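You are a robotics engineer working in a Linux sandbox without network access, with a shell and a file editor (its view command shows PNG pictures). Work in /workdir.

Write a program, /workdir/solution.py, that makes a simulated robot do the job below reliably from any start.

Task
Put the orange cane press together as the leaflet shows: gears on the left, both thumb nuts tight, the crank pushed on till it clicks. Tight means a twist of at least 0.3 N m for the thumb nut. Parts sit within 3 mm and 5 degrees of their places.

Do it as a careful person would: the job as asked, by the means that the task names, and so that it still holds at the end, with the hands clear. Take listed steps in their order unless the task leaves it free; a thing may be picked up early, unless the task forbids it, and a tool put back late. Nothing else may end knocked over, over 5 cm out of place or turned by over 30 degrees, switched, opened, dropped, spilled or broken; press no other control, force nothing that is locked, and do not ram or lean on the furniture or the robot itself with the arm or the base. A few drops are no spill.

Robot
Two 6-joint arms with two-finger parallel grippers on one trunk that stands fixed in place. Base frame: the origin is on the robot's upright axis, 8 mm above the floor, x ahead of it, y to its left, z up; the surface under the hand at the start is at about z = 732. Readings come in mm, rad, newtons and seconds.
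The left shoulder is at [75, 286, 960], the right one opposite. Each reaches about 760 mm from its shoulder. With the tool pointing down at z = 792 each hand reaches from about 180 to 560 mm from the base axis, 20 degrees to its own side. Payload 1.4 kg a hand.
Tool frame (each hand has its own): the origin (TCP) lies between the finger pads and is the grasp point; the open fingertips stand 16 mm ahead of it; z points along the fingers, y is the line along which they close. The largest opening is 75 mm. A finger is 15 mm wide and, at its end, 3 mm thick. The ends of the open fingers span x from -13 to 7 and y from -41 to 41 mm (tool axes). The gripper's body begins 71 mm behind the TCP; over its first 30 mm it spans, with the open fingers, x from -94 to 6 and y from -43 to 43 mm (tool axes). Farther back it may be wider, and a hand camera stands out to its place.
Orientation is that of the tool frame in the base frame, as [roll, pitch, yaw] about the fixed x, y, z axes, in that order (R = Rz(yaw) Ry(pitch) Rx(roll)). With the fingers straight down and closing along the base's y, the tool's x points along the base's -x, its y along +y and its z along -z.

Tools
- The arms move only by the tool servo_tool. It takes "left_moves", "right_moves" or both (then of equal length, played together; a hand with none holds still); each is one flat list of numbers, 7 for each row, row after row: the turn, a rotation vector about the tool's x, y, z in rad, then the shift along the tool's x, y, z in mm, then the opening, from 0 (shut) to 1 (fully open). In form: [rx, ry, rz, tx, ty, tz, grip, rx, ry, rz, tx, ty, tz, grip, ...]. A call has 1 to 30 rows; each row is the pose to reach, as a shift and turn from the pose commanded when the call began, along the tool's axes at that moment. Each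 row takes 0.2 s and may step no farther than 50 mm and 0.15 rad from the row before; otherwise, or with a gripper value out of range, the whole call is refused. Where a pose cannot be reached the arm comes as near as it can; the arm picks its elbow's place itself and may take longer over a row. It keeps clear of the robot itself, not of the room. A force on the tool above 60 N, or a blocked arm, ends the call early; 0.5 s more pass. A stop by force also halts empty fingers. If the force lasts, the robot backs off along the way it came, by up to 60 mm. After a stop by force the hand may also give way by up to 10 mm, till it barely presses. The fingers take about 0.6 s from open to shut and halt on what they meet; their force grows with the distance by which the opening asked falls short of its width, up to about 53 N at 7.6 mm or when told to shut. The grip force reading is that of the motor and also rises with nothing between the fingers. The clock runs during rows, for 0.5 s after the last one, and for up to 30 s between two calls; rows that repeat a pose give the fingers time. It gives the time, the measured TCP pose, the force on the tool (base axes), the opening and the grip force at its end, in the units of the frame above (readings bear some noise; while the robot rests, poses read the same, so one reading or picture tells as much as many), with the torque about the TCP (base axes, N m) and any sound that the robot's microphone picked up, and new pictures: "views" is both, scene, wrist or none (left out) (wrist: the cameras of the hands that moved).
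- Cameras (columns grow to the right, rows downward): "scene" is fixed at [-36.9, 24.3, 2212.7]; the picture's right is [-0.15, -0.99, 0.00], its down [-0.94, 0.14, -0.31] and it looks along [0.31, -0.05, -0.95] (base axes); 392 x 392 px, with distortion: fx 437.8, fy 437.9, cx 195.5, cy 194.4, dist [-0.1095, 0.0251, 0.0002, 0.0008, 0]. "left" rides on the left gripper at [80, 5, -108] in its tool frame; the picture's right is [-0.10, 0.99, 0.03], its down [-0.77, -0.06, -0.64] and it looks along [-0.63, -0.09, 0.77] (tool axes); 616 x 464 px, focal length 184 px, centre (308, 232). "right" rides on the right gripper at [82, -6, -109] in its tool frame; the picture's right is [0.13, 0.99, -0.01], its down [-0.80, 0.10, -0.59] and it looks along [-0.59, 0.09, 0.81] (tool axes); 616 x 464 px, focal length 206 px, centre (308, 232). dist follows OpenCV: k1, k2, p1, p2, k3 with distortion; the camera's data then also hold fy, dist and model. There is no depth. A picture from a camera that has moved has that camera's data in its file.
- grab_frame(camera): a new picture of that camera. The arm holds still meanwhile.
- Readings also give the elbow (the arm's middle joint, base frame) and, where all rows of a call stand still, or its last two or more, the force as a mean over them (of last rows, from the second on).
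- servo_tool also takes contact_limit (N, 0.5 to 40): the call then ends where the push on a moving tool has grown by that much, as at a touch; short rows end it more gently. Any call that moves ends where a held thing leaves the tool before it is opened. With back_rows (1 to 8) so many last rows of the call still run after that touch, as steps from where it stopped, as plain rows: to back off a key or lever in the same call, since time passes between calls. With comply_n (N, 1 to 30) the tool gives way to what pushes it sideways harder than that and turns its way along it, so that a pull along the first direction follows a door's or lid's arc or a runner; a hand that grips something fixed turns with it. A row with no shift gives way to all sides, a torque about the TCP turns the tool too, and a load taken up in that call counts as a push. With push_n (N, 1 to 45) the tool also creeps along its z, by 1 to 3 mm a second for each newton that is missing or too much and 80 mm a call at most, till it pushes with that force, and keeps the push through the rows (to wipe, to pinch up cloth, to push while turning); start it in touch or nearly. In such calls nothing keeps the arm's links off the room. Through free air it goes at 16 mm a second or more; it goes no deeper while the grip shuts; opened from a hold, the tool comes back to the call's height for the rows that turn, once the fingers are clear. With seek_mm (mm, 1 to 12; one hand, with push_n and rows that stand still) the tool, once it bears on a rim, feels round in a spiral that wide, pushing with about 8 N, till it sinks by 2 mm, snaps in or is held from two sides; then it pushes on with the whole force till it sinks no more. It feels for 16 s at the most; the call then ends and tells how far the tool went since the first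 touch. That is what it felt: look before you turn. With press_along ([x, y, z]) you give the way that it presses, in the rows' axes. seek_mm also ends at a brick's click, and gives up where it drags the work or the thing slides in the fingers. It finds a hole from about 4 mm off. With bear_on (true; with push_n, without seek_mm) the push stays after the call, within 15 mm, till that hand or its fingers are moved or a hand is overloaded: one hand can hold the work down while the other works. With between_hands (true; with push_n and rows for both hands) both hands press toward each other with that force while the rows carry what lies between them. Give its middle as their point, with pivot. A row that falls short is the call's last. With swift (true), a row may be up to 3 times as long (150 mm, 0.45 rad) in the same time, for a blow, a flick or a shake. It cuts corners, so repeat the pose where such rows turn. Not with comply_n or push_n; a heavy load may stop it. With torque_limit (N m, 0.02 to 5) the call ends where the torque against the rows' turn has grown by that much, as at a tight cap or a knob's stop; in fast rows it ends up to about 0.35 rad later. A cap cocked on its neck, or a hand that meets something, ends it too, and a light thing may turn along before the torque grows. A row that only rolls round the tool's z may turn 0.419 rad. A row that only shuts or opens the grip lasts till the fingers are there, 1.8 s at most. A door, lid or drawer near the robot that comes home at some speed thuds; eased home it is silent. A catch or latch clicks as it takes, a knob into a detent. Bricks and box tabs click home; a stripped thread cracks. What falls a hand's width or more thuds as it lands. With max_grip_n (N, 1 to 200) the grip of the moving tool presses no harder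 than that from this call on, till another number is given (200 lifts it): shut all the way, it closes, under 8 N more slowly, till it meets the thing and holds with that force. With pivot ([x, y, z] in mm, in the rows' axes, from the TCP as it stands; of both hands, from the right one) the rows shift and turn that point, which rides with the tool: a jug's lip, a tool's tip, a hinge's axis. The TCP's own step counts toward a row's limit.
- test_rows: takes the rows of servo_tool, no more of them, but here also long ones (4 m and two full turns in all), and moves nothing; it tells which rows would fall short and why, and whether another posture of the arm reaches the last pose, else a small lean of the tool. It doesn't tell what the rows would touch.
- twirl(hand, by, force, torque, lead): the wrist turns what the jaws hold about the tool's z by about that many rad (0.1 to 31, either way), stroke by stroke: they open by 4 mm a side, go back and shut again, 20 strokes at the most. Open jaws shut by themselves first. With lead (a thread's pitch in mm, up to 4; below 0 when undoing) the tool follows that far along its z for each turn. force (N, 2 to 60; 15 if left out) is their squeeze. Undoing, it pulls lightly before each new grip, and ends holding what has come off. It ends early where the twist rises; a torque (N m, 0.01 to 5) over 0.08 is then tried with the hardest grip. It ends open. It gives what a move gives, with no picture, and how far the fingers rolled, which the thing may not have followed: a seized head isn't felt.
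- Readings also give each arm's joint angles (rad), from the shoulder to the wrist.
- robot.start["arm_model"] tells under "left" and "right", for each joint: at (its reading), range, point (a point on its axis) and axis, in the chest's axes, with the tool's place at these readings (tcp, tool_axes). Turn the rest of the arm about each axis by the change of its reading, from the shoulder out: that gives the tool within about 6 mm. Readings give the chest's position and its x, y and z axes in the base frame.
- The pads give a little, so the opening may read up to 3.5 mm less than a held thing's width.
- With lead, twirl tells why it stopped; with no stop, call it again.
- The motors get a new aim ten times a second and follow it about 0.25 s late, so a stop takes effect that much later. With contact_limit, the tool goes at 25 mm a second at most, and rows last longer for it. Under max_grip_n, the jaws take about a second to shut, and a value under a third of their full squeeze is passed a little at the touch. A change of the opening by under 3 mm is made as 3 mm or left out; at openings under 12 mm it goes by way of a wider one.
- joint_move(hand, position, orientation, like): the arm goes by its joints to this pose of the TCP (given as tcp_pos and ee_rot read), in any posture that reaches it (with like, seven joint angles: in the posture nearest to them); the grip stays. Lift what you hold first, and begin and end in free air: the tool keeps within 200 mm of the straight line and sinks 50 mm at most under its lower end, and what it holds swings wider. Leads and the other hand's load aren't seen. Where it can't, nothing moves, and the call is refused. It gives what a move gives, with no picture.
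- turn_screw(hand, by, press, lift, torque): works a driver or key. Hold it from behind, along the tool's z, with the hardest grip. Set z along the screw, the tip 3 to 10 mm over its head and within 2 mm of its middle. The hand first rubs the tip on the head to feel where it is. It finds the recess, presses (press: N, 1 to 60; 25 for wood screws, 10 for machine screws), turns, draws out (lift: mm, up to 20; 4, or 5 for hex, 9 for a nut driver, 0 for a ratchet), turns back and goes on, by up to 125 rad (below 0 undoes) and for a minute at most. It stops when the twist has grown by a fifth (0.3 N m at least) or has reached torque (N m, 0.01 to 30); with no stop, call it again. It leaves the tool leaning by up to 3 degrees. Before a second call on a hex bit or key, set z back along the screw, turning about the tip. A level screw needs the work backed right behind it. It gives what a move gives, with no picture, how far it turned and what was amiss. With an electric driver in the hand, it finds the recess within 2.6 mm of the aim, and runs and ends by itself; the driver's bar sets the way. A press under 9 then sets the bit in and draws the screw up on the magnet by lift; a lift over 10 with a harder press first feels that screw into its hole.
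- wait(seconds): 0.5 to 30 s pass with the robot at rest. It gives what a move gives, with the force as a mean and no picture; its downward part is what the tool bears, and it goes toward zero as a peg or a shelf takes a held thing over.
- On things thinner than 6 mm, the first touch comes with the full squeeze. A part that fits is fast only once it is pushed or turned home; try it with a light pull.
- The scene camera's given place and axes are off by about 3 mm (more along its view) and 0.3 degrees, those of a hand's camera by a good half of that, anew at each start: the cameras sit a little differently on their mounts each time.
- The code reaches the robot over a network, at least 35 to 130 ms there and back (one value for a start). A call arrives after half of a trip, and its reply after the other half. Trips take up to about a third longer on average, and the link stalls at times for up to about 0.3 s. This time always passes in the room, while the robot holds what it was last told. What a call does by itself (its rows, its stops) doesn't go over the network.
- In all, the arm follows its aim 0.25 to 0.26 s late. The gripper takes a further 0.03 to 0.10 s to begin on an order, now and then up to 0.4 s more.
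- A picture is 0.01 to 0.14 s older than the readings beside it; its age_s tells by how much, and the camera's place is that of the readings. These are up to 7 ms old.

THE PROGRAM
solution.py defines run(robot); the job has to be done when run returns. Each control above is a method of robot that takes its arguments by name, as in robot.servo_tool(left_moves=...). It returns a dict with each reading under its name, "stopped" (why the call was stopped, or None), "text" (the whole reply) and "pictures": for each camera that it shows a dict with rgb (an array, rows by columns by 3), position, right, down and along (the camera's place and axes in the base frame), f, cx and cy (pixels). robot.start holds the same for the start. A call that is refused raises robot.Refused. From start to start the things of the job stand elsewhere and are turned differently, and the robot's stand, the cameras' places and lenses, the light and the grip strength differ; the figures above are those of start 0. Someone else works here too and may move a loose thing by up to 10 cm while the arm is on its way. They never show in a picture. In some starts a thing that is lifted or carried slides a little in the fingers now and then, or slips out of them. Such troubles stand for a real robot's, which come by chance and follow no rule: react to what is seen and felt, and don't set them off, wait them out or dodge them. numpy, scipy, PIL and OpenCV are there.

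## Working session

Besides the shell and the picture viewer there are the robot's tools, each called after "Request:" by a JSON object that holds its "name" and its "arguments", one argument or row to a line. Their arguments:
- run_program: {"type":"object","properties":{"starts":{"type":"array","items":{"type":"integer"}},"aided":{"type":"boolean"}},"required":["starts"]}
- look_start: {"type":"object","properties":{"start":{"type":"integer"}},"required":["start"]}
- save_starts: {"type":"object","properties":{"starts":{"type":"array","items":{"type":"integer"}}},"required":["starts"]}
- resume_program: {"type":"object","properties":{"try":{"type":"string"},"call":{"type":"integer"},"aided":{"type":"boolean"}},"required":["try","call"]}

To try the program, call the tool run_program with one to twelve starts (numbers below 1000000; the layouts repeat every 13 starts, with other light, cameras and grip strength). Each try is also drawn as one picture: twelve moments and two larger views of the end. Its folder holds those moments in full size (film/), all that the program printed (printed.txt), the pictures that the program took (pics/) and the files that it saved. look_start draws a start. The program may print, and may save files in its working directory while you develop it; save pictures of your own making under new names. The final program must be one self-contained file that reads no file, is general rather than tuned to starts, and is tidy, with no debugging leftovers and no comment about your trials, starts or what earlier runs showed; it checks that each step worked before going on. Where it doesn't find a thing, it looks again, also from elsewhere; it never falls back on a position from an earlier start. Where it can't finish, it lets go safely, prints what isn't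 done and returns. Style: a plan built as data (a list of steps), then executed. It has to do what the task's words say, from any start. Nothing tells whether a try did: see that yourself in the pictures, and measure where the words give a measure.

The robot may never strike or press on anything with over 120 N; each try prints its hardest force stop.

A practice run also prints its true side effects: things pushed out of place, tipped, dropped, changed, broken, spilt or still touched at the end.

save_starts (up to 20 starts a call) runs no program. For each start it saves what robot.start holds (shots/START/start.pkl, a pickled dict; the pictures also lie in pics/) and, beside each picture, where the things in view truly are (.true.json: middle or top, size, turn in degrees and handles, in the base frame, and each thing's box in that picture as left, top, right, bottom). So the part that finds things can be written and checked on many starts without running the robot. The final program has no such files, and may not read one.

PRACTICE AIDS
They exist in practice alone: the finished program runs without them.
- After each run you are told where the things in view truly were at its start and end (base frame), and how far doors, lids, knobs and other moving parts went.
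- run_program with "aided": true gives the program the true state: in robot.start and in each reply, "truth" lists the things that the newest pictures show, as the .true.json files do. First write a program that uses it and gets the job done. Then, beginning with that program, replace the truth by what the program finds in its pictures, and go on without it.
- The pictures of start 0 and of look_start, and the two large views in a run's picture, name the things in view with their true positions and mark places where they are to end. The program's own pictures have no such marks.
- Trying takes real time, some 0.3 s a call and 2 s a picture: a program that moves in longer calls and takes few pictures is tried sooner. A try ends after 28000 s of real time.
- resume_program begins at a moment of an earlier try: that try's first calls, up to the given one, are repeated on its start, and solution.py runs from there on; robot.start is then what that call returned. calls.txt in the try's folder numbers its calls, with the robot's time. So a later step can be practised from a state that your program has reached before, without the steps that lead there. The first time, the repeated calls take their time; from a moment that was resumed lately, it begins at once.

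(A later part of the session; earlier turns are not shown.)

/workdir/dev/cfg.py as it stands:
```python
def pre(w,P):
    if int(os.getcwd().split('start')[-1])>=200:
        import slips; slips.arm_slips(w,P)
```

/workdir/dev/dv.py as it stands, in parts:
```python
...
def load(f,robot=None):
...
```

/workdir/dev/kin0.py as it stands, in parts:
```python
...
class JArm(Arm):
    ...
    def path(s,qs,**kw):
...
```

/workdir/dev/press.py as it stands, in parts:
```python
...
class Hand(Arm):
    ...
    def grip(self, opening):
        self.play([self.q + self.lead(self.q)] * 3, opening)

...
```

```bash
cd /workdir && cat dev/lg; cat dev/harness.py; dev/lg 044_start158 'XXXX' | awk 'NR<=130' | cut -c1-220
```

```text
#!/bin/bash
# lg RUN [grep -v pattern]
cat /workdir/runs/$1*/log.txt | sed -E 's/ +/ /g; s/\[ /[/g; s/ \]/]/g; s/-0\.( |\])/0\1/g; s/\.( |\])/\1/g; s/look_at_load/load/' | grep -vE "${2:-^$}" | cut -c1-170
from dv import *
import traceback,json
class Proxy:
    def __init__(s,r): s.r=r; s.start=r.start; s.Refused=r.Refused; s.n=0; s.L=[]; s.truth=None; s.clock=0; s.k=0; s.swung=0; s.last=-9; s.rs=[]
    def __getattr__(s,name):
        def f(**k):
            s.n+=1; o=getattr(s.r,name)(**k); s.L.append((s.n,name,k,{a:b for a,b in o.items() if a!='pictures'}))
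            if o.get('truth') and o.get('pictures'): s.truth=o['truth']
            for c,p in (o.get('pictures') or {}).items():
                os.makedirs('raw',exist_ok=True); cv2.imwrite(f'raw/{s.n}.png',p['rgb'][...,::-1]); json.dump({a:np.array(b).tolist() for a,b in p.items() if a!='rgb'},open(f'raw/{s.n}.json','w'))
            s.clock=o.get('clock',s.clock)
            for l in o['text'].split('\n'):
                if any(x in l.lower() for x in('sound','heard','click','thud','crack')) or l.startswith('stopped') and 'grew' not in l and 'touch' not in l: print(f'   [{s.n}] !!',l[:200])
            return o
        return f
def install(P,cfg):
    tk=Arm.take
    def take(h,r): tk(h,r); h.force=np.array(r[h.side+'_wrist_force']); h.moment=np.array(r[h.side+'_moment'])
    Arm.take=take
    def trace(cls,name,fmt):
        f=getattr(cls,name)
        def g(*a,**k):
            n=P.n; r=f(*a,**k); t=fmt(r,*a,**k)
            if t: print(f'  [{n}-{P.n}] {name}',t)
            return r
        setattr(cls,name,g)
    def fs(r,h,goal,within,point=np.eye(4),axes=np.eye(4),*a,**k): return f'{r:.1f} '+str((np.kron(np.eye(2),inv(axes[:3,:3]))@difference(h.pose()@point,goal)*np.repeat([1,1/DEG],3)).round(1))+f' F{h.force.round()}'
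    trace(Hand,'settle',fs)
    trace(Hand,'grip',lambda r,h,o,*a,**k:f'{o:.0f} -> {h.width}')
    trace(Hand,'weigh',lambda r,h,*a:h.weight and f'{h.weight:.2f} +-{h.weight_variance**.5:.2f} F{h.force.round()}')
    def fg(r,h,wp,*a,**k):
        if sys._getframe(2).f_code.co_name in('slide',): return 'off '+str((difference(h.pose(),h.pose(wp[-1]))*np.repeat([1,1/DEG],3)).round(1))+f' F{h.force.round()}'
    trace(Hand,'feel',lambda r,h,p:f'{r} off '+str((difference(h.pose(),p[-1])*np.repeat([1,1/DEG],3)).round(1))+f' F{h.force.round()}')
    if cfg.get('GLIDES'): trace(Hand,'glide',fg)
    trace(Hand,'play',lambda r,h,*a,**k:P.A.append((P.n,h.side,h.aim,h.q,h.force,h.moment,h.width,h.drag.copy())))
    trace(Planner,'best_grip',lambda r,p,t,*a,**k:r and f'{r[0].side} at {origin(t.pose()).round()} turn {heading(inv(t.pose())@r[1]@inv(r[2]))/DEG:.0f} tilt {math.acos(-r[1][2,2])/DEG:.0f}')
    trace(Planner,'best_pull',lambda r,p,t:f'!! PULL {r[0].side} {origin(t.pose())[:2].round()} by {r[2][:2].round()} tilt {math.acos(-r[1][2,2])/DEG:.0f}')
    trace(Worker,'drag',lambda r,w,t,*a:f'!! to {origin(t.pose())[:2].round()}')
    trace(Hand,'push',lambda r,h,f,p:f'{norm(f):.0f} F{h.force.round()}')
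    wl=Worker.way_left
    def way_left(w,t,s):
        r=wl(w,t,s); f=sys._getframe(1)
        if f.f_code.co_name=='enter' and P.swung==P.n: P.swung=0; print(f'  depth {s.entry-r:.1f}',t.carrier.force)
        elif f.f_code.co_name in('lower_in','push_on'): print(f'  left {r:.1f}')
        return r
    Worker.way_left=way_left
    trace(Hand,'swing',lambda r,h,t:setattr(P,'swung',P.n))
    def fc(r,w,t,s):
        W=w.world; m=[x for x in P.truth or () if t.kind.name in x['name']]; x=m and min(m,key=lambda x:norm(centre(W,t)-x['centre']))
        return f"off {(difference(P.loc,W.sized(s.seat))*np.repeat([1,1/DEG],3)).round(1)} "+(f"truth {x['centre']} {x['yaw']} {x['tilt']}" if x else '')
    for s in PLAN:
        if s.finish is Worker.check_seat: s.finish=lambda w,t,s:w.check_seat(t,s)
    trace(Worker,'check_seat',fc)
    def fl(r,w,v,t,*a): P.loc=t.place.value; return t.carrier is w.frame and f'{r:.2f}'
    trace(World,'locate',fl)
    trace(Worker,'survey',lambda r,w,*a:f'scale {w.world.scale:.3f} {origin(w.world.frame.pose()).round()} '+' '.join(t.kind.name[:5]+str(origin(t.pose()).round().astype(int)[:2]) for t in w.world.loose_things()))
    ob=World.observe; P.A=[]; os.makedirs('ov',exist_ok=True)
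    def observe(w,v,t,*a,**k):
        b=inv(w.frame.pose())@t.pose(); r=ob(w,v,t,*a,**k); who=sys._getframe(1).f_code.co_name
        if t is w.frame:
            if r>getattr(v,'fr',9)+.035 and r>.43: print(f'  [{P.n}] REFRAME {v.fr:.2f} -> {r:.2f}')
            v.fr=max(r,getattr(v,'fr',-1))
        P.rs.append(r)
        if who not in("look","survey","best_fit","rating") and not (a and a[0]==np.inf) and not who.startswith("<"):
            d=difference(inv(w.frame.pose())@t.pose(),b)*np.repeat([1,1/DEG],3); R=lambda x:'-' if x is None else '%.2f'%x
            print(f'  [{P.n}] {who} {R(r)} frame {R(getattr(v,"fr",None))} moved {d.round(1)}'+(' true '+str((-terr(w,t,P.truth)[0]+origin(w.frame.pose())).round(1)) if P.truth and terr(w,t,P.truth)[0] is not None else ''))
            cv2.imwrite(f'ov/{P.n}.jpg',label(draw(v,[(x.kind.shape,w.body(x),w.blockers(v,x)) for x in [t]+[x for x in w.things if x is w.frame or x.carrier is w.frame and x is not t]],3,crop=60,size=(520,520)),f'{P.n} {who} {R(r)}'))
        return r
    World.observe=observe
    tr=World.track
    def track(w,views,t,*a):
        b=inv(w.frame.pose())@t.pose(); P.rs=[]; r=tr(w,views,t,*a); d=difference(inv(w.frame.pose())@t.pose(),b)*np.repeat([1,1/DEG],3)
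        m=[x for x in P.truth or () if t.kind.name in x['name']]; x=m and min(m,key=lambda x:norm(centre(w,t)-x['centre']))
        print(f'  [{P.n}] track',*(round(100*x) for x in P.rs),'fr',*(round(100*getattr(v,'fr',0)) for v in views),f'moved {d.round(1)}'+(f" true {(x['centre']-centre(w,t)+origin(w.frame.pose())).round(1)} tilt {math.acos(min(1,t.pose()[2,2]))/DEG:.1f}/{x['tilt']}" if x else ''))
        for k,v in enumerate(views): cv2.imwrite(f'ov/{P.n+1-len(views)+k}.jpg',label(draw(v,[(x.kind.shape,w.body(x),w.blockers(v,x)) for x in [t]+[x for x in w.things if x is w.frame or x.carrier is w.frame and x is not t]],3,crop=45,size=(520,520)),f'{P.n+1-len(views)+k}'))
        return r
    World.track=track
def run(robot):
    sys.stdout=open('log.txt','w',buffering=1); cfg={}; exec(open('/workdir/dev/cfg.py').read(),globals(),cfg); P=Proxy(robot); install(P,cfg); t0=time.process_time()
    adv=Worker.advance; print(' ',os.getcwd())
    def advance(w,step,planner):
        P.k=getattr(P,'k',0)+1 if getattr(P,'last',-9)>=P.n-1 else 0; P.last=P.n
        if P.k>30: raise RuntimeError('stuck')
        save((w,PLAN.index(step),P.n),f's{P.n}.pkl'); print(f'[{P.n}] {step.title} t={P.clock:.0f} cpu={time.process_time()-t0:.0f}'); return adv(w,step,planner)
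    Worker.advance=advance
    try:
        if cfg.get('RESUME'): w,first,P.n=load('/workdir/runs/'+cfg['RESUME'],P)
        else: w,first=Worker(P),0; w.begin()
        if 'pre' in cfg: cfg['pre'](w,P)
        for i in cfg.get('STEPS',range(99)):
            if first<=i<len(PLAN) and not w.carry_out(PLAN[i]): print('GAVE UP'); break
        if 'STEPS' not in cfg: w.park()
        save((w,i+1 if 'i' in dir() else first,P.n),f's{P.n}.pkl'); print('END',P.n,P.clock,time.process_time()-t0)
        if 'post' in cfg: cfg['post'](w,P)
    except Exception: traceback.print_exc(file=sys.stdout)
    pickle.dump((P.L,P.A),open('L.pkl','wb'))
 /workdir/runs/044_start158
 [7-28] survey scale 1.031 [495 -151 727] thumb[402 -141] thumb[391 197] top p[671 -68] green[534 -363] blue [607 -369] juice[381 -408] black[346 -71] black[562 246] cran
[28] juice pan t=53 cpu=26
 [28-28] best_grip right at [381 -408 727] turn 0 tilt 0
 [30] confirm 0.73 frame 0.65 moved [0.6 -1.9 0.1 0.1 0.2 -0.1] true [495.6 -149 730.7]
 [31-32] settle 0.8 [-1.3 0 -0.6 -0.1 -0.1 0.2] F[1 0 -1]
 [32-33] settle 0.9 [1.8 0.4 0.4 0 -0.9 0.2] F[0 0 0]
 [33-34] grip 0 -> 3.0
[35] juice pan t=96 cpu=33
 [36] track 58 58 fr 68 moved [0.4 0.5 -0.4 0.8 -0.1 0.1] true [494.3 -149.4 729.7] tilt 1.4/1
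 [37-37] weigh 4.48 +-0.37 F[-1 -1 -3]
 [40] track 73 66 72 68 fr 74 65 moved [0.1 0.1 -0.6 0.2 -0.2 0] true [494.5 -152 731.3] tilt 26.7/27
 [43] track 69 69 68 70 fr 74 67 moved [-0.2 0.1 0.1 0.2 0.1 0.2] true [494.7 -152.8 731.4] tilt 30.3/30
 [43-44] settle 0.9 [1.5 -1.1 3.3 0.3 -0.1 0] F[-1 -1 -3]
 depth 9.5 [-1 -1.3 -2.7]
 depth 16.5 [-0.4 -0.3 -2.3]
 [46-47] feel True off [-1.3 1 1.1 0.1 -0.2 0.1] F[1 1 -2]
 left 60.8
 [49] track 67 68 66 67 fr 69 64 moved [-0.8 -0.8 0.5 -1 0.2 -0.3] true [495.1 -151.7 731.8] tilt 29.7/30
 [49-51] settle 1.0 [-0.1 -0.7 -0.4 -0.3 0 -0.9] F[0 -1 -4]
 [51-52] feel True off [-0.5 -1.8 -0.3 -0.5 -0.1 0] F[-1 0 -2]
 left 15.3
 [54] track 69 70 71 68 fr 73 64 moved [-0.4 -0.4 0.3 -0.3 0 -0.1] true [495.6 -151.4 731.3] tilt 29.9/31
 [54-54] settle 0.8 [-0.6 0 1.1 -0.8 0.1 0.1] F[-1 0 -2]
 [54-55] feel True off [-1 -1.6 0 -0.5 -0.2 -0.2] F[0 0 -1]
 left 6.5
 [55-56] settle 0.9 [-1.1 0.3 0.5 -0.3 -0.3 0.1] F[0 0 -4]
 [57-58] settle 0.8 [-2 0.5 -0.9 0.1 -1.2 1] F[0 0 0]
 [58-62] settle 1.1 [-1.3 0.1 -0.9 0.6 -1.7 1.3] F[0 -1 -1]
 [62-66] settle 1.5 [-0.9 -0.3 -0.3 0.6 -1.7 2.2] F[-1 1 1]
[68] juice pan t=150 cpu=39
 [71] tried 0.53 frame 0.71 moved [-0.6 -1.5 -7.2 -0.9 0.5 0.2] true [498.6 -151.8 731.7]
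 [71-71] locate 0.53
 [76] tried 0.71 frame 0.74 moved [0.8 -1.7 -0.1 0 0.9 0.5] true [497.1 -151.2 731.6]
 [76-76] locate 0.71
 [81] tried 0.62 frame 0.68 moved [1.7 -1.6 0.1 -0.4 -0.2 0.3] true [496.5 -151.4 731.4]
 [81-81] locate 0.62
 [86] tried 0.72 frame 0.68 moved [1.4 -1.8 -0.6 -0.2 0.7 0.4] true [496.7 -151.2 732.1]
 [86-86] locate 0.72
 [91-92] settle 0.3 [-0.1 0.1 0.7 0.1 -0.3 0.5] F[0 0 0]
 [92-96] settle 2.4 [0.2 0.6 3.2 0.5 -0.3 0.4] F[-3 -1 5]
 [96-97] grip 0 -> 2.7
juice pan: the juice pan did not sit right
[98] juice pan t=244 cpu=51
 [99] track 67 67 fr 62 moved [0.2 2.7 -2.1 0.7 -0.1 1] true [495.7 -152.1 732.1] tilt 26.6/26
 [100-100] weigh 3.59 +-0.30 F[3 2 -4]
 [103] track 74 70 73 71 fr 70 64 moved [-0.8 -1.1 1.4 -1 0.3 -0.5] true [496.2 -151.5 730.9] tilt 26.8/27
 [106] track 70 68 72 69 fr 70 65 moved [-0.4 -0.4 0.5 -0.3 0.2 -0.5] true [495.8 -151.7 731] tilt 29.0/29
 [106-106] settle 0.7 [-1.5 -0.3 -0.7 -0.3 1 -0.1] F[0 0 -2]
 depth 10.1 [-0.6 -0.3 -2.6]
 [107-108] feel True off [-2.9 -0.5 -1.3 -0.2 0.5 0.5] F[-1 -1 -1]
 left 58.3
 [110] track 58 65 64 63 fr 73 64 moved [-0.1 -0.5 0.9 0.7 -0.3 0] true [496 -151.4 730.1] tilt 29.4/30
 [110-112] settle 0.9 [-0.7 -0.3 0.2 0.1 -0.5 0.3] F[0 0 -3]
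 [112-113] feel True off [-1.9 -2.9 -1.3 -0.2 0.3 -0.1] F[0 0 -2]
 left 14.3
 [115] track 45 50 54 61 55 60 fr 71 66 moved [2.6 0.1 -5.7 -0.6 2.1 0.9] true [496.5 -150.9 730.7] tilt 27.6/29
 [115-120] settle 1.1 [0 0.5 0.6 -0.3 1.1 -0.4] F[1 0 -4]
 [120-121] feel True off [0.7 0.9 2.1 0.3 -0.7 0] F[0 0 -1]
 left 8.7
 [121-129] settle 1.9 [1.8 1 2.2 -0.2 -1.4 -0.2] F[1 0 -3]
 [130-134] settle 1.3 [-2.4 -1 -0.7 0.2 -1.3 0.4] F[0 0 -1]
 [134-138] settle 1.2 [-0.2 0.6 1.3 1.4 -1.8 0.3] F[0 0 0]
 [138-142] settle 1.1 [-0.5 0.3 -0.5 1.1 -1.6 1.7] F[1 1 0]
[144] juice pan t=316 cpu=64
 [147] tried 0.67 frame 0.66 moved [6.3 0.9 1 2.2 -2.2 0.8] true [496.2 -152.9 733.5]
 [147-147] locate 0.67
 [151] tried 0.68 frame 0.73 moved [4.2 -1.7 3.8 -0.5 -3 -0.4] true [498.7 -151.1 730.7]
 [151-151] locate 0.68
 [156] tried 0.53 frame 0.70 moved [0.9 -0.8 4.3 -1.2 -2.1 -0.1] true [501.6 -152.5 730.2]
 [156-156] locate 0.53
 [161] tried 0.68 frame 0.76 moved [4.5 -1.5 4.2 -0.6 -2.1 -0.5] true [498.2 -151.3 730.4]
 [161-161] locate 0.68
 [166-167] settle 0.9 [-1.3 -0.5 0.7 -0.3 -0.3 0.1] F[-1 0 0]
 [167-168] settle 0.9 [0.2 0.9 1.2 0.6 0.1 0.7] F[0 0 0]
 [168-169] grip 0 -> 2.7
juice pan: the juice pan did not sit right
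[170] juice pan t=405 cpu=76
 [171] track 63 61 fr 66 moved [3 1.9 -9 1.6 2.4 0.7] true [495.9 -152.8 731] tilt 26.4/25
 [172-172] weigh 3.95 +-0.27 F[0 -1 -3]
 [175] track 55 59 60 61 fr 69 66 moved [-0.8 -0.8 -0.8 -0.1 2.4 -0.1] true [496.6 -151.2 731.4] tilt 34.5/35
 [178] track 64 57 66 58 fr 71 64 moved [0 -0.3 0.5 0 -0.1 0.1] true [495.9 -151 731.7] tilt 39.5/40
 [178-179] settle 0.5 [-0.8 0.2 1.1 0.4 0.2 0.7] F[1 0 -3]
 depth 12.9 [-0.6 -0.4 -1.5]
 [180-181] feel True off [-0.7 0.1 -2.1 -0.1 0.3 0.5] F[1 0 -2]
 left 57.4
 [183] track 65 61 65 56 fr 70 67 moved [0.2 0.5 0.2 0.7 0 0.8] true [495.9 -151.7 731.8] tilt 39.5/40
 [183-184] settle 0.9 [-0.2 -0.6 -0.3 0.5 0 0.6] F[-1 0 -4]
 [184-185] feel True off [-0.6 1.7 -1.8 0.2 0.3 0.4] F[-1 -1 -3]
 left 13.7
 [187] track 66 58 68 66 fr 74 64 moved [0.4 -1.2 1 -0.6 -0.7 -1.5] true [496.4 -150.9 730.9] tilt 40.1/40
 [187-189] settle 1.0 [0.6 -0.6 -1.1 -0.7 0 -1] F[0 0 -4]
 [189-190] feel True off [-1.7 -3.9 -0.9 -0.4 0 -0.3] F[-1 0 -2]
 left 5.5
 [190-193] settle 0.9 [0.7 0.2 1.1 0.4 -0.5 0.2] F[0 0 -4]
 [194-198] settle 0.8 [-1.6 0 -0.4 0.6 -1.3 1.1] F[-1 0 0]
 [198-202] settle 1.0 [-0.7 -0.7 0.4 1.3 -1.5 1.2] F[1 0 0]
 [202-206] settle 1.2 [-0.2 0 1.3 1.7 -1.7 1.8] F[0 1 0]
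[208] juice pan t=469 cpu=88
 [211] tried 0.79 frame 0.68 moved [4.7 1.7 4.5 0.2 -2.6 0.1] true [496.8 -151.3 730.1]
 [211-211] locate 0.79
 [215] tried 0.71 frame 0.74 moved [2.3 1.8 3.3 0.2 -2 0] true [499 -151.6 731.3]
 [215-215] locate 0.71
 [219] tried 0.70 frame 0.72 moved [3.7 1.5 3.4 0.1 -1.9 0] true [497.6 -151.2 731.2]
 [219-219] locate 0.70
 [223] tried 0.67 frame 0.75 moved [1.9 1.4 3.1 -0.1 -2.2 -0.1] true [499.5 -151.3 731.5]
 [223-223] locate 0.67
 [228-229] settle 0.4 [-0.5 -0.5 0.6 0.1 -0.3 0.7] F[1 1 1]
 [229-230] settle 0.7 [-1.4 -0.4 -0.3 0.9 0.5 0.5] F[0 0 0]
 [230-231] grip 0 -> 0.0
 [231-232] grip 21 -> 21.1
juice pan: the fingers missed the juice pan
[233] juice pan t=560 cpu=100
 [235] tried 0.68 frame 0.68 moved [3.4 1.9 3.6 0.3 -1.8 0.1] true [497.9 -151.5 731]
 [235-235] locate 0.68
 [239] tried 0.65 frame 0.71 moved [3.3 1.3 2.9 -1 -2.8 -0.4] true [498.2 -151.3 731.7]
 [239-239] locate 0.65
 [243] tried 0.69 frame 0.69 moved [3.4 1.6 3.5 -0.3 -1.9 -0.1] true [497.9 -151.4 731.1]
 [243-243] locate 0.69
 [247] tried 0.75 frame 0.73 moved [4.3 1.5 3 -0.3 -2.4 -0.4] true [497.1 -151.3 731.6]
 [247-247] locate 0.75
 [233-247] check_seat off [4.3 1.5 3 -0.3 -2.4 -0.4] truth [501.0, -150.0, 760.0] -96.0 3
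[247] left brass bearing t=614 cpu=112
 [247-247] best_grip right at [413 -298 731] turn -0 tilt 20
 [251] confirm 0.70 frame 0.62 moved [0.1 0.8 0 0 0 0.3] true [495.6 -150.9 731.2]
 [252-253] settle 0.7 [-0.1 -1 -1.2 -0.1 -0.6 -0.1] F[1 0 1]
 [253-254] settle 0.8 [-0.4 -1.6 0.8 0 -0.5 -0.2] F[1 0 0]
 [254-255] grip 0 -> 25.9
[256] left brass bearing t=637 cpu=114
 [257] track 62 57 fr 60 moved [0.2 -2.1 0.4 -0.1 0.4 0] true [494.8 -150.3 729.9] tilt 0.3/0
```

```bash
cd /workdir && sed -n '/def frame_shape/,/^def bearing_shape/p' src/p2_shapes.py; grep -n "PAN_EDGE\|BASE_TOP\|CHEEK_Y\|SLOT_FOOT" src/p2_shapes.py | head -20; sed -n '/def pan_shape/,/^def /p' src/p2_shapes.py
```

```text
def frame_shape():
    solids = [("warm", box(72, 100, (1, BASE_TOP)))]
    for side in (-1, 1):
        cheek = (side * (CHEEK_Y - 7.5), side * (CHEEK_Y + 7.5))
        foot = [(-55, BASE_TOP), (55, BASE_TOP), (41.7, SLOT_FOOT), (-41.7, SLOT_FOOT)]
        post = np.array([(14.7, SLOT_FOOT), (41.7, SLOT_FOOT), (41.7, POST_TOP), (16.3, POST_TOP), (14.7, POST_TOP - 3)])
        solids += [("warm", prism(outline, "y", cheek)) for outline in (foot, post, post * (-1, 1))]
        solids += [("steel", lathe([(POST_TOP, 4), (STUD_TOP, 4)], "z", (-side * STUD_X, side * CHEEK_Y), 12)),
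                   ("warm", box((side * 57.5, side * 62), 30, (BASE_TOP, 17.5)))]
    return Shape(solids, 3)


def bearing_shape(colour, height, cradle_up, cradle_down):
116:BASE_TOP, SLOT_FOOT, POST_TOP, STUD_TOP = 12, 46.5, 150, 175.3
117:CHEEK_Y, STUD_X = 58, 29
119:GREEN_AXIS = SLOT_FOOT + BRASS_HEIGHT
124:REST_AXIS, REST_SPACING, PAN_EDGE = 32.5, 36.5, 55
128:    solids = [("warm", box(72, 100, (1, BASE_TOP)))]
130:        cheek = (side * (CHEEK_Y - 7.5), side * (CHEEK_Y + 7.5))
131:        foot = [(-55, BASE_TOP), (55, BASE_TOP), (41.7, SLOT_FOOT), (-41.7, SLOT_FOOT)]
132:        post = np.array([(14.7, SLOT_FOOT), (41.7, SLOT_FOOT), (41.7, POST_TOP), (16.3, POST_TOP), (14.7, POST_TOP - 3)])
134:        solids += [("steel", lathe([(POST_TOP, 4), (STUD_TOP, 4)], "z", (-side * STUD_X, side * CHEEK_Y), 12)),
135:                   ("warm", box((side * 57.5, side * 62), 30, (BASE_TOP, 17.5)))]
172:    holes = [((side * STUD_X, -side * CHEEK_Y, PLATE_THICKNESS), 5.5, 1) for side in (-1, 1)]
def pan_shape():
    def rim(inset):
        arc = (48, 39.6) + (7 - inset) * np.array([(1, 0), (0.71, 0.71), (0, 1)])
        return np.vstack([arc, arc[::-1] * (-1, 1), -arc, arc[::-1] * (1, -1)])

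    outer, inner = rim(0), rim(2)
    walls = [prism([outer[k - 1], outer[k], inner[k], inner[k - 1]], "z", (1.5, 24)) for k in range(12)]
    return Shape([("steel", solid) for solid in walls + [prism(inner, "z", (1.5, 2.7))]], 3)


def plate_shape():
```

```bash
cd /workdir && dev/lg 044_start156 'XXXX' | awk '/right thumb nut/{f=1} f' | awk '/crank/{exit} 1' | grep -v "grip 2\|grip 0 -> [67]" | cut -c1-150 | awk 'NR<=34 || NR>=80'
```

```text
[698] right thumb nut t=1534 cpu=190
 [698-698] best_grip right at [286 -110 730] turn 75 tilt 0
 [700] confirm 0.86 frame -1.00 moved [-0.2 -0.4 0 0 0 -0.4] true [455.8 -158.6 731.1]
 [701-702] settle 0.4 [0.6 -0.2 -0.9 0.1 -0.4 0] F[0 1 0]
 [702-706] settle 1.3 [0 0.8 1.6 0.2 -0.2 0.6] F[0 1 4]
 [706-707] grip 0 -> 27.8
[708] right thumb nut t=1552 cpu=191
 [709] track 70 70 fr -100 moved [-1 1.4 0.3 -0.3 -0.3 0] true [456.3 -159 729.7] tilt 0.6/0
 [710-710] weigh 0.22 +-0.10 F[-2 -1 0]
 [714] track 63 66 64 67 fr 73 -100 moved [0.6 0.1 2.2 0 0.1 0] true [456.3 -154.3 730.2] tilt 0.9/1
 [717] track 63 63 67 62 fr 76 -100 moved [-0.1 0.7 -0.2 -0.1 0 0] true [455.7 -153.4 730.8] tilt 1.1/1
 [717-724] settle 0.4 [0 0.2 -0.6 0.4 -0.4 1.3] F[0 0 -1]
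 depth 0.3 [-2.6 -0.4 4.8]
 depth 0.7 [-3.3 -0.7 6]
 [729] track 66 70 67 70 fr 74 -100 moved [-0.1 -0.6 -0.6 -0.4 0 0] true [455.8 -153.7 729.6] tilt 0.5/1
 [729-732] settle 0.5 [0.2 0.1 0.5 0.7 -0.1 -1.7] F[1 0 0]
 depth 0.8 [-3 -1 3.8]
 depth 1.1 [-3.1 -0.2 4.6]
 [737] track 69 66 71 66 fr 75 -100 moved [0.2 -0.2 0.5 0.1 0 0] true [456 -153.4 730.9] tilt 0.9/0
 [737-741] settle 0.7 [-0.1 0 0.9 1 0.1 -2.3] F[0 0 0]
 depth 0.4 [-2.1 -0.3 3.8]
 depth 1.0 [-3.5 -0.7 5.1]
 [746] track 60 69 63 68 fr 75 -100 moved [0 0.5 0 0.1 0 0] true [455.9 -152.2 730.5] tilt 0.8/0
 [746-748] settle 0.8 [0.1 -0.3 -0.7 0.4 -0.3 -0.9] F[0 -1 -1]
 depth 1.0 [-2.8 -0.9 3.4]
 depth 9.9 [-3.7 -0.7 2.6]
 [750-751] feel True off [1 0.2 0.8 0 -0.2 -0.5] F[7 0 1]
 left 9.2
[753] right thumb nut t=1622 cpu=198
 [757] screw_down 0.81 frame 0.74 moved [-0.1 0 -0.6 -0.2 -0.1 -13.1] true [456.9 -154.2 731]
 [758-762] settle 0.4 [0 -0.5 -0.6 0.4 -0.4 0.4] F[0 0 -1]
 [762-763] grip 0 -> 27.6
 [764-765] grip 47 -> 46.8
 [767] screw_down 0.86 frame 0.66 moved [0 -0.2 -0.5 -0.2 -0.2 -5.3] true [457 -154.1 730.3]
 [854-855] grip 0 -> 27.8
 [856-857] grip 47 -> 46.8
 [859] screw_down 0.86 frame 0.66 moved [0 0 -1 0 0 0.2] true [457 -154.1 728.8]
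 [860-861] settle 0.6 [-0.1 0.2 1 0.1 -0.1 0] F[-2 0 0]
 [861-862] grip 0 -> 27.8
 [865-866] grip 47 -> 46.8
 [868] screw_down 0.82 frame 0.67 moved [0 -0.1 -0.6 0.1 -0.2 -7.8] true [457 -154.1 729]
 [869-875] settle 11.1 [1.6 22.1 2.2 6.8 -0.1 1.5] F[-1 6 3]
 [878] tried 0.90 frame -1.00 moved [0.1 -0.3 -0.6 0.4 -0.2 -2.8] true [456.8 -153.8 731.4]
 [878-878] locate 0.90
right thumb nut: the nut did not go down tight
[878] right thumb nut t=1872 cpu=206
 [880] screw_down 0.83 frame 0.74 moved [0 0 -7 -0.2 0 -2.8] true [456.9 -154.1 729.4]
 [881-881] settle 0.6 [-1 -1.1 -0.4 -0.1 0 -0.1] F[0 0 4]
 [881-882] grip 0 -> 27.8
 [885-886] grip 47 -> 46.8
 [888] screw_down 0.84 frame 0.73 moved [0 0 0 -0.3 0 -5] true [456.9 -154.1 729.5]
 [889-889] settle 0.4 [-0.8 -0.3 -0.1 0.1 -0.1 0.1] F[-3 0 -1]
 [889-890] grip 0 -> 27.8
 [893-894] grip 47 -> 46.8
 [896] screw_down 0.85 frame 0.75 moved [-0.1 -0.2 -1.8 -0.1 0 -3.9] true [456.9 -154 730.7]
```

```bash
cd /workdir && dev/lg 044_start173 'XXXX' | awk '/right thumb nut/{f=1} f' | awk '/crank/{exit} 1' | grep -v "grip 2\|grip 0 -> [67]" | cut -c1-150 | awk 'NR<=22 || (NR>=48 && NR<=56) || (NR>=72 && NR<=84)'
```

```text
[481] right thumb nut t=1031 cpu=161
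 [481-481] best_grip left at [232 159 743] turn 60 tilt 15
 [483] confirm 0.77 frame 0.60 moved [0.1 -0.6 0 0 0 -0.6] true [351.6 58.8 739.3]
 [484-485] settle 0.8 [1.2 0 -0.4 0 -0.7 0.5] F[0 0 0]
 [485-486] settle 0.4 [-0.8 0.2 -0.4 0.4 -0.4 0.1] F[2 -1 -1]
 [486-487] grip 0 -> 26.3
[488] right thumb nut t=1046 cpu=163
 [489] track 84 84 fr 61 moved [0.5 0.7 -1.6 1 -0.5 0] true [350.4 57.8 741.2] tilt 1.4/0
 [490-490] weigh 0.21 +-0.10 F[-3 2 0]
 [494] track 79 75 78 75 fr 70 62 moved [0 0.3 1.4 -0.6 0.2 0] true [353.6 58.5 740.3] tilt 0.4/2
 [497] track 71 74 72 74 fr 73 66 moved [0.1 0.1 0.1 -0.3 0 0] true [353.8 58.4 740.7] tilt 0.6/2
 [497-501] settle 1.0 [-0.2 0.1 0.4 -1.5 1 1.5] F[0 0 0]
 depth -0.0 [-2.1 2.7 3.5]
 depth 0.3 [-1.9 2.6 4.9]
 [506] track 72 73 71 73 fr 74 66 moved [0.1 0.2 0 -0.3 0 0] true [353.3 58.6 740.5] tilt 0.9/1
 [506-510] settle 0.9 [0.1 -0.4 0.7 -1.4 0.1 0.2] F[0 0 -1]
 depth 0.1 [-1.8 2.2 4.3]
 depth 0.2 [-0.7 2.9 5.5]
 [515] track 74 74 71 73 fr 74 67 moved [0.1 0.1 -0.5 -0.1 0 0] true [353.4 58.2 740.9] tilt 0.3/1
 [515-519] settle 0.9 [-0.4 -0.3 -0.7 -0.7 0.1 -0.4] F[1 0 0]
 depth 0.4 [-2.6 2.1 3.7]
 depth 0.8 [-1.8 2.3 5.6]
 [573-575] settle 0.7 [0 0.1 0.9 -0.4 1 1.7] F[0 0 0]
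 depth 0.8 [-3 1.4 4.1]
 depth 1.2 [-2.9 1.9 5.2]
 [580] track 76 73 77 75 fr 73 66 moved [0 0.2 -0.5 0.1 -0.1 0] true [352.2 56.9 741.8] tilt 0.2/0
 [580-583] settle 0.5 [0.1 0.2 -0.4 -0.1 0 1] F[0 0 0]
 depth 7.9 [-0.7 -0.3 -0.2]
 [584-585] feel True off [0.5 0.1 -2.5 0.4 0.3 0.3] F[5 -3 0]
 left 5.6
[587] right thumb nut t=1185 cpu=180
 [620-621] grip 47 -> 46.8
 [623] screw_down 0.82 frame 0.76 moved [0 0 -0.5 0 0 -0.2] true [354.5 59 739.4]
 [624-629] settle 0.2 [0.3 0 -0.1 -0.1 0.6 0] F[2 2 1]
 [629-630] grip 0 -> 26.0
 [631-632] grip 47 -> 46.8
 [634] screw_down 0.83 frame 0.76 moved [0 0 -0.8 0 0 0.5] true [354.5 58.9 739.2]
 [635-640] settle 0.4 [0.8 0.1 0.4 0.6 -0.4 -0.2] F[1 1 0]
 [640-641] grip 0 -> 26.0
 [642-643] grip 47 -> 46.8
 [645] screw_down 0.80 frame 0.74 moved [0 0 -0.3 0 0 -2.5] true [354.5 58.9 739.6]
 [646-652] settle 0.1 [-0.1 -0.2 -0.1 0.2 0.2 0.4] F[2 2 0]
 [652-653] grip 0 -> 25.5
 [654-655] grip 47 -> 47.3
```

```bash
cd /workdir && cat > dev/cl.py <<'E'
import sys,pickle,glob,numpy as np
np.set_printoptions(suppress=True,linewidth=200)
d=glob.glob('/workdir/runs/'+sys.argv[1].replace('_','_start'))[0]; a,b=int(sys.argv[2]),int(sys.argv[3])
L,A=pickle.load(open(d+'/L.pkl','rb')); AA={x[0]:x for x in A}
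for n,name,k,o in L:
    if a<=n<=b and name!='grab_frame':
        side='left' if 'left_moves' in k or k.get('hand')=='left' else 'right'
        x=AA.get(n)
        print(n,name[:5],side[0],len(k.get(side+'_moves',()))//7,[f'{a[:3]}{b}' for a,b in k.items() if 'limit' in a],np.round(o[side+'_tcp_pos']),'F',np.round(o[side+'_wrist_force']),'M',np.round(o[side+'_moment'],1),o[side+'_gripper_width'],'lead',np.degrees(x[2]-x[3]).round(1) if x else '',(o['stopped'] or '')[:int(sys.argv[4]) if len(sys.argv)>4 else 70])
E
python3 dev/cl.py 044_156 860 877; echo; python3 dev/cl.py 044_158 470 497 110;  dev/lg 044_start158 'XXXX' | awk '/^\[4[3-9][0-9]\] left white/{f=1} f' | awk '/right white/{exit} 1' | cut -c1-140
```

```text
860 servo r 2 [] [ 480. -205.  900.] F [-1.  1.  2.] M [-0.  0.  0.] 46.8 lead [-0.8  1.2  1.1  0.8  1.7  0.4] 
861 servo r 3 [] [ 481. -211.  902.] F [-2.  0.  0.] M [-0. -0.  0.] 46.8 lead [-0.1  0.   0.1 -0.1 -0.1 -0.1] 
862 servo r 3 [] [ 482. -212.  902.] F [ 0. -0. -1.] M [0. 0. 0.] 27.8 lead [ 0.  -0.1  0.1  0.  -0.1  0.1] 
863 servo r 27 ['tor0.5'] [ 481. -210.  901.] F [ 2. -0.  0.] M [ 0.   0.  -0.2] 27.8 lead  stopped in row 16 (right hand): the torque grew by the amount asked; t
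864 joint l 0 [] [ 158.  572. 1040.] F [ 0. -1.  0.] M [ 0. -0.  0.] 74.9 lead  
865 joint r 0 [] [ 481. -210.  900.] F [ 1. -0.  2.] M [ 0.2  0.1 -0. ] 27.8 lead [-0.   0.  -0.1  0.   0.   0.1] 
866 servo r 3 [] [ 481. -210.  901.] F [ 0. -0.  0.] M [-0.  0.  0.] 46.8 lead [-0.  -0.   0.2 -0.1 -0.1 -0.2] 
867 servo r 8 [] [ 484. -188.  904.] F [3. 6. 3.] M [-0.   0.1 -0.1] 46.6 lead [-1.7 -0.8  1.3  0.8  3.4 -0. ] 
869 servo r 3 [] [ 482. -189.  902.] F [-0.  6.  0.] M [-0.  0. -0.] 46.6 lead [-1.8  1.4  1.2  2.1  4.4  0.8] 
870 servo r 3 [] [ 483. -188.  903.] F [1. 5. 3.] M [-0.1  0.  -0. ] 46.6 lead [-1.4  0.   0.6  1.5  2.1  0.1] 
871 servo r 3 [] [ 483. -189.  904.] F [1. 3. 4.] M [-0.1  0.  -0. ] 46.6 lead [-1.4  0.3  0.3  1.9  2.4  0.2] 
872 servo r 3 [] [ 482. -189.  903.] F [-1.  3.  3.] M [-0.1  0.  -0.1] 46.6 lead [-1.5  0.3  0.3  2.   2.4  0.2] 
873 servo r 3 [] [ 482. -189.  903.] F [-2.  5.  3.] M [-0.1 -0.  -0.1] 46.6 lead [-1.5  0.4  0.3  2.2  2.8  0.3] 
874 servo r 3 [] [ 482. -190.  903.] F [-1.  5.  3.] M [-0.1  0.  -0.1] 46.6 lead [-1.4  0.5  0.4  2.2  3.3  0.3] 
875 servo r 3 [] [ 482. -190.  904.] F [-1.  6.  3.] M [-0.1  0.  -0.1] 46.3 lead [-1.4  0.5  0.7  1.9  3.6  1. ] 
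876 servo r 6 [] [ 480. -196.  935.] F [-0. -0. -2.] M [ 0. -0. -0.] 46.8 lead [-0.2 -1.5 -1.1  0.5  0.4 -0.5] 
877 servo r 14 [] [ 507. -279.  904.] F [ 0. -0.  0.] M [-0.  0. -0.] 74.9 lead [ 0.1  1.2 -0.2  0.4 -0.1 -0.4] 

471 servo l 3 [] [491. -95. 944.] F [ 2. -2.  1.] M [-0.  0.  0.] 25.4 lead [-0.   0.1  0.  -0.3  0.2  0.2] 
472 servo l 3 [] [492. -96. 942.] F [ 0.  1. -0.] M [-0.  0. -0.] 25.4 lead [-0.1  0.1 -0.1  0.1  0.1  0.2] 
473 servo l 3 [] [491. -95. 936.] F [ 1. -0.  0.] M [ 0.  0. -0.] 25.4 lead [ 0.  -0.3  0.  -0.1  0.3  0.1] 
474 servo l 8 ['con11'] [490. -94. 924.] F [ 1. -1.  2.] M [0. 0. 0.] 25.4 lead [-0.1  1.8  0.  -0.   0.3  0.1] 
475 servo l 18 ['con11'] [490. -96. 893.] F [-2.  3. -1.] M [-0.  0. -0.] 25.4 lead  stopped in row 16 (left hand): the force on the tool changed by as much as was asked; the commanded pose now l
476 joint r 0 [] [ 370. -227.  949.] F [-0. -1.  0.] M [-0.  0. -0.] 74.8 lead  
477 joint l 0 [] [490. -95. 894.] F [ 0. -1.  1.] M [ 0. -0.  0.] 25.4 lead [ 0.   0.   0.4 -0.5 -0.   0. ] 
480 servo l 3 [] [490. -95. 898.] F [ 2. -1. -0.] M [ 0.  0. -0.] 25.4 lead [ 0.1 -0.3  0.   0.1  0.2  0.1] 
481 servo l 3 [] [490. -95. 898.] F [ 1. -1. -0.] M [-0.  0. -0.] 25.4 lead [-0.  -0.4  0.1  0.2  0.1  0.1] 
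482 servo l 3 [] [490. -96. 898.] F [ 1. -2.  0.] M [0. 0. 0.] 25.4 lead [-0.1 -0.4  0.2  0.3  0.   0.1] 
483 servo l 3 [] [491. -95. 898.] F [ 1. -1. -0.] M [-0.  0. -0.] 25.4 lead [ 0.1 -0.3  0.1  0.6  0.1  0.3] 
484 servo l 3 [] [490. -96. 898.] F [ 0.  0. -1.] M [-0. -0. -0.] 25.4 lead [ 0.  -0.3  0.1  0.5  0.1  0. ] 
485 servo l 9 ['con11'] [490. -96. 898.] F [-2.  2. -2.] M [-0. -0.  0.] 25.4 lead  stopped in row 6 (left hand): the force on the tool changed by as much as was asked; the commanded pose now li
486 joint r 0 [] [ 370. -227.  949.] F [-1. -0.  1.] M [-0. -0. -0.] 74.8 lead  
487 joint l 0 [] [490. -96. 898.] F [ 0.  0. -0.] M [0. 0. 0.] 25.4 lead [ 0.   0.1 -0.  -0.  -0.1 -0.1] 
490 servo l 3 [] [490. -96. 900.] F [-2.  2. -2.] M [-0.  0. -0.] 25.4 lead [ 0.1 -0.5  0.4  0.3  0.  -0.2] 
491 servo l 3 [] [490. -96. 900.] F [ 2. -1. -0.] M [-0.  0.  0.] 25.4 lead [ 0.  -0.5  0.1  0.6 -0.1 -0.1] 
492 servo l 3 [] [490. -96. 900.] F [ 1. -1. -1.] M [ 0. -0.  0.] 25.4 lead [-0.  -0.5  0.2  0.6 -0.4 -0.1] 
493 servo l 3 [] [489. -96. 900.] F [ 0.  0. -1.] M [-0.   0.1 -0. ] 25.4 lead [-0.1 -0.4  0.1  0.7 -0.4 -0.1] 
494 servo l 10 ['con11'] [491. -96. 893.] F [-0. -0. -1.] M [0. 0. 0.] 25.4 lead  stopped in row 8 (left hand): the force on the tool changed by as much as was asked; the commanded pose now li
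495 joint r 0 [] [ 370. -227.  949.] F [ 0.  0. -1.] M [0. 0. 0.] 74.8 lead  
496 joint l 0 [] [491. -96. 893.] F [-0.  1. -0.] M [ 0. -0.  0.] 25.4 lead [ 0.  0. -0. -0.  0.  0.] 
[431] left white bearing t=1016 cpu=184
 [431-431] best_grip left at [524 74 730] turn 0 tilt 45
 [434] confirm 0.82 frame 0.72 moved [-0.1 -1.4 0 0 0 -1.6] true [497.4 -151.5 731.6]
 [435-437] settle 0.9 [1.4 1.1 -0.4 -0.3 0 -0.4] F[2 0 0]
 [437-441] settle 1.2 [-0.2 0.7 -1.6 0.1 0.6 0] F[2 -1 0]
 [441-442] grip 0 -> 25.4
[443] left white bearing t=1043 cpu=185
 [444] track 71 69 fr 71 moved [-0.6 2.2 1 0.8 -0.3 -0.5] true [497.5 -155.1 729.7] tilt 1.4/0
 [445-445] weigh 0.05 +-0.20 F[-1 1 0]
 [448] track 65 70 65 70 fr 67 68 moved [0.6 -0.1 -0.4 0 0.7 0.2] true [497.3 -151.7 730.7] tilt 0.6/2
 [451] track 61 64 59 64 fr 69 66 moved [0.3 0.1 0.1 0.1 0.2 0] true [496.3 -151.6 730.2] tilt 1.2/1
 [451-455] settle 0.8 [0.2 0.3 -1.5 0.1 -0.1 0] F[1 -2 1]
 [457] track 53 63 55 65 fr 68 68 moved [0.2 0.1 -0.1 0.1 0 0.1] true [496.1 -150.6 730.2] tilt 0.1/2
 [457-457] settle 0.7 [0.3 0.3 -2.3 0.3 -0.1 0] F[1 -2 1]
 depth 3.0 [-3.1 3.4 1.5]
 depth 3.6 [-4.8 4 2.8]
 [462] track 62 63 61 63 fr 68 65 moved [0.3 0 0 0 0.1 0] true [495.8 -151.5 730.8] tilt 1.0/1
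 [462-468] settle 0.9 [0.2 -0.4 -1 -0.3 0.4 0.3] F[0 -1 0]
 [470] track 55 67 55 67 fr 68 71 moved [-0.1 0 -0.2 0 0.1 0] true [495.9 -151.5 730.2] tilt 0.7/2
 [470-473] settle 0.8 [-0.4 0.4 -0.4 0.1 0.4 -0.1] F[1 0 0]
 depth 6.8 [1.1 -0.6 1.5]
 [475] !! stopped in row 16 (left hand): the force on the tool changed by as much as was asked; the commanded pose now lies on the row's lin
 [474-477] feel False off [-1 -0.1 24.2 0.8 0.2 -0.3] F[0 -1 1]
 left 47.1
 [479] track 58 63 68 62 fr 68 65 moved [1.9 -0.3 -1.6 -0.5 0.5 -0.1] true [494.5 -150.8 731.3] tilt 0.8/2
 [479-484] settle 1.1 [0.9 0 0.1 0.1 0.6 -0.3] F[0 0 -1]
 [485] !! stopped in row 6 (left hand): the force on the tool changed by as much as was asked; the commanded pose now lies on the row's line
 [484-487] feel False off [1.4 -0.1 27.1 0.4 -0.3 0] F[0 0 0]
 left 50.2
 [489] track 63 67 64 67 fr 68 68 moved [-0.3 0 0.1 0.1 0 -0.2] true [495 -150.9 730.9] tilt 0.4/2
 [489-493] settle 0.7 [0.6 -0.5 0.1 0.1 0 0.2] F[0 0 -1]
 [494] !! stopped in row 8 (left hand): the force on the tool changed by as much as was asked; the commanded pose now lies on the row's line
 [493-496] feel False off [1.8 0.2 21.8 -0.2 -0.4 -0.2] F[0 1 0]
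 left 45.1
 [498] track 69 62 60 56 fr 68 70 moved [-0.6 0 0 0.1 0.1 -0.3] true [495.2 -151.3 731.1] tilt 0.3/2
 [498-498] settle 1.0 [0.8 -0.4 -1.8 0 -0.3 -0.6] F[0 1 0]
left white bearing: the white bearing did not go in
[499] left white bearing t=1118 cpu=196
 [501] track 66 70 66 70 fr 68 69 moved [-0.2 0.1 0.3 0 -0.2 0.1] true [495.7 -151.4 730.6] tilt 1.0/1
 [503-503] weigh 0.05 +-0.20 F[1 -1 -1]
 [506] REFRAME 0.54 -> 0.65
 [506] track 56 74 56 73 fr 67 65 moved [0.1 0 0.1 0 -0.5 -0.1] true [495.8 -151.4 731.1] tilt 0.1/1
 [509] track 50 65 51 65 fr 68 69 moved [0 0.1 0.2 0 0 0.1] true [496.1 -151.5 730.9] tilt 0.8/0
 [509-513] settle 0.9 [0.2 -0.4 -2.3 -0.1 0.2 -0.2] F[1 0 -1]
 depth 7.3 [-1 0.2 1.6]
 [514-515] feel True off [-2.1 -1.4 -0.9 0.1 0.2 -0.2] F[-1 -1 1]
 left 22.9
[517] left white bearing t=1153 cpu=202
 [520] tried 0.64 frame 0.66 moved [0.1 0 0.9 -0.4 -0.3 0.3] true [495.8 -150.9 730.9]
 [520-520] locate 0.64
 [517-520] check_seat off [0.1 0 0.9 -0.4 -0.3 0.3] truth [502.0, -91.0, 826.0] -96.0 0
```

```bash
cd /workdir && cat > dev/rs.py <<'E'
import sys,pickle,glob,numpy as np,os
np.set_printoptions(suppress=True,linewidth=200)
for d in sorted(glob.glob('/workdir/runs/0*_start*')):
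    if not os.path.exists(d+'/L.pkl') or 200<=int(d.split('start')[-1].split('_')[0])<210: continue
    if len(sys.argv)>1 and not os.path.basename(d).startswith(sys.argv[1]): continue
    try: X=pickle.load(open(d+'/L.pkl','rb'))
    except Exception: continue
    L=X[0] if isinstance(X,tuple) else X
    prev={}; g={}; ng=0; out=[]
    for e in L:
        if len(e)!=4: break
        n,name,k,o=e
        for s in('left','right'):
            if s+'_gripper_width' not in o: continue
            w=o[s+'_gripper_width']; m=k.get(s+'_moves')
            if m is not None and s in prev:
                shut=m[-1]==0
                if shut and not prev[s][1] and w>1.5: g[s]=(n,np.array(o[s+'_tcp_pos']),o['clock']); ng+=1
                if shut and prev[s][1] and prev[s][0]>1.5 and (w<0.9 or 'left the tool' in o['text']) and s in g:
                    out.append(f"  {n} {s} w{prev[s][0]} grip@{g[s][0]} rows {len(m)//7} dt {o['clock']-g[s][2]:.0f} from {(prev[s][2]-g[s][1]).round()} to {(np.array(o[s+'_tcp_pos'])-g[s][1]).round()} {(o['stopped'] or '')[:18]} {'thud' in o['text']}")
            if m is not None or s not in prev: prev[s]=(w,m is not None and m[-1]==0,np.array(o[s+'_tcp_pos']))
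    if out or ng>15: print(os.path.basename(d),ng,end='\n' if out else '; '); out and print('\n'.join(out))
E
python3 dev/rs.py
```

```text
027_start130 19; 032_start131 27; 033_start136 14
  39 right w2.7 grip@36 rows 20 dt 6 from [-2. -2. 56.] to [ 32. -31. 282.] stopped in row 10  False
033_start142 37; 036_start133 49; 036_start134 3
  90 left w37.0 grip@87 rows 30 dt 8 from [ 9. -2. 58.] to [ 86. 247. 161.] stopped in row 21  True
036_start135 49
  614 left w30.2 grip@611 rows 11 dt 5 from [-8. -8. 61.] to [ 33.  -3. 223.] stopped in row 7 ( True
036_start141 46; 038_start144 47; 038_start145 46; 038_start149 63
  381 left w16.3 grip@380 rows 8 dt 2 from [0. 0. 0.] to [-5. 13. 52.] stopped in row 5 ( False
  417 left w16.3 grip@416 rows 8 dt 2 from [0. 0. 0.] to [ 2. 17. 71.] stopped in row 8 ( False
  453 left w16.3 grip@450 rows 27 dt 9 from [-3.  6. 59.] to [-274. -183.   37.] stopped in row 27  False
038_start150 45; 038_start151 43; 038_start152 58; 038_start153 59
  740 left w6.8 grip@739 rows 9 dt 2 from [0. 0. 0.] to [-8. -0. 46.] stopped in row 6 ( False
043_start161 57; 043_start167 49; 043_start168 39; 044_start156 54; 044_start158 52
  258 right w25.9 grip@255 rows 21 dt 6 from [ -4. -10.  58.] to [ -7.  -8. 171.] stopped in row 7 ( False
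044_start159 54; 044_start173 38; 
```

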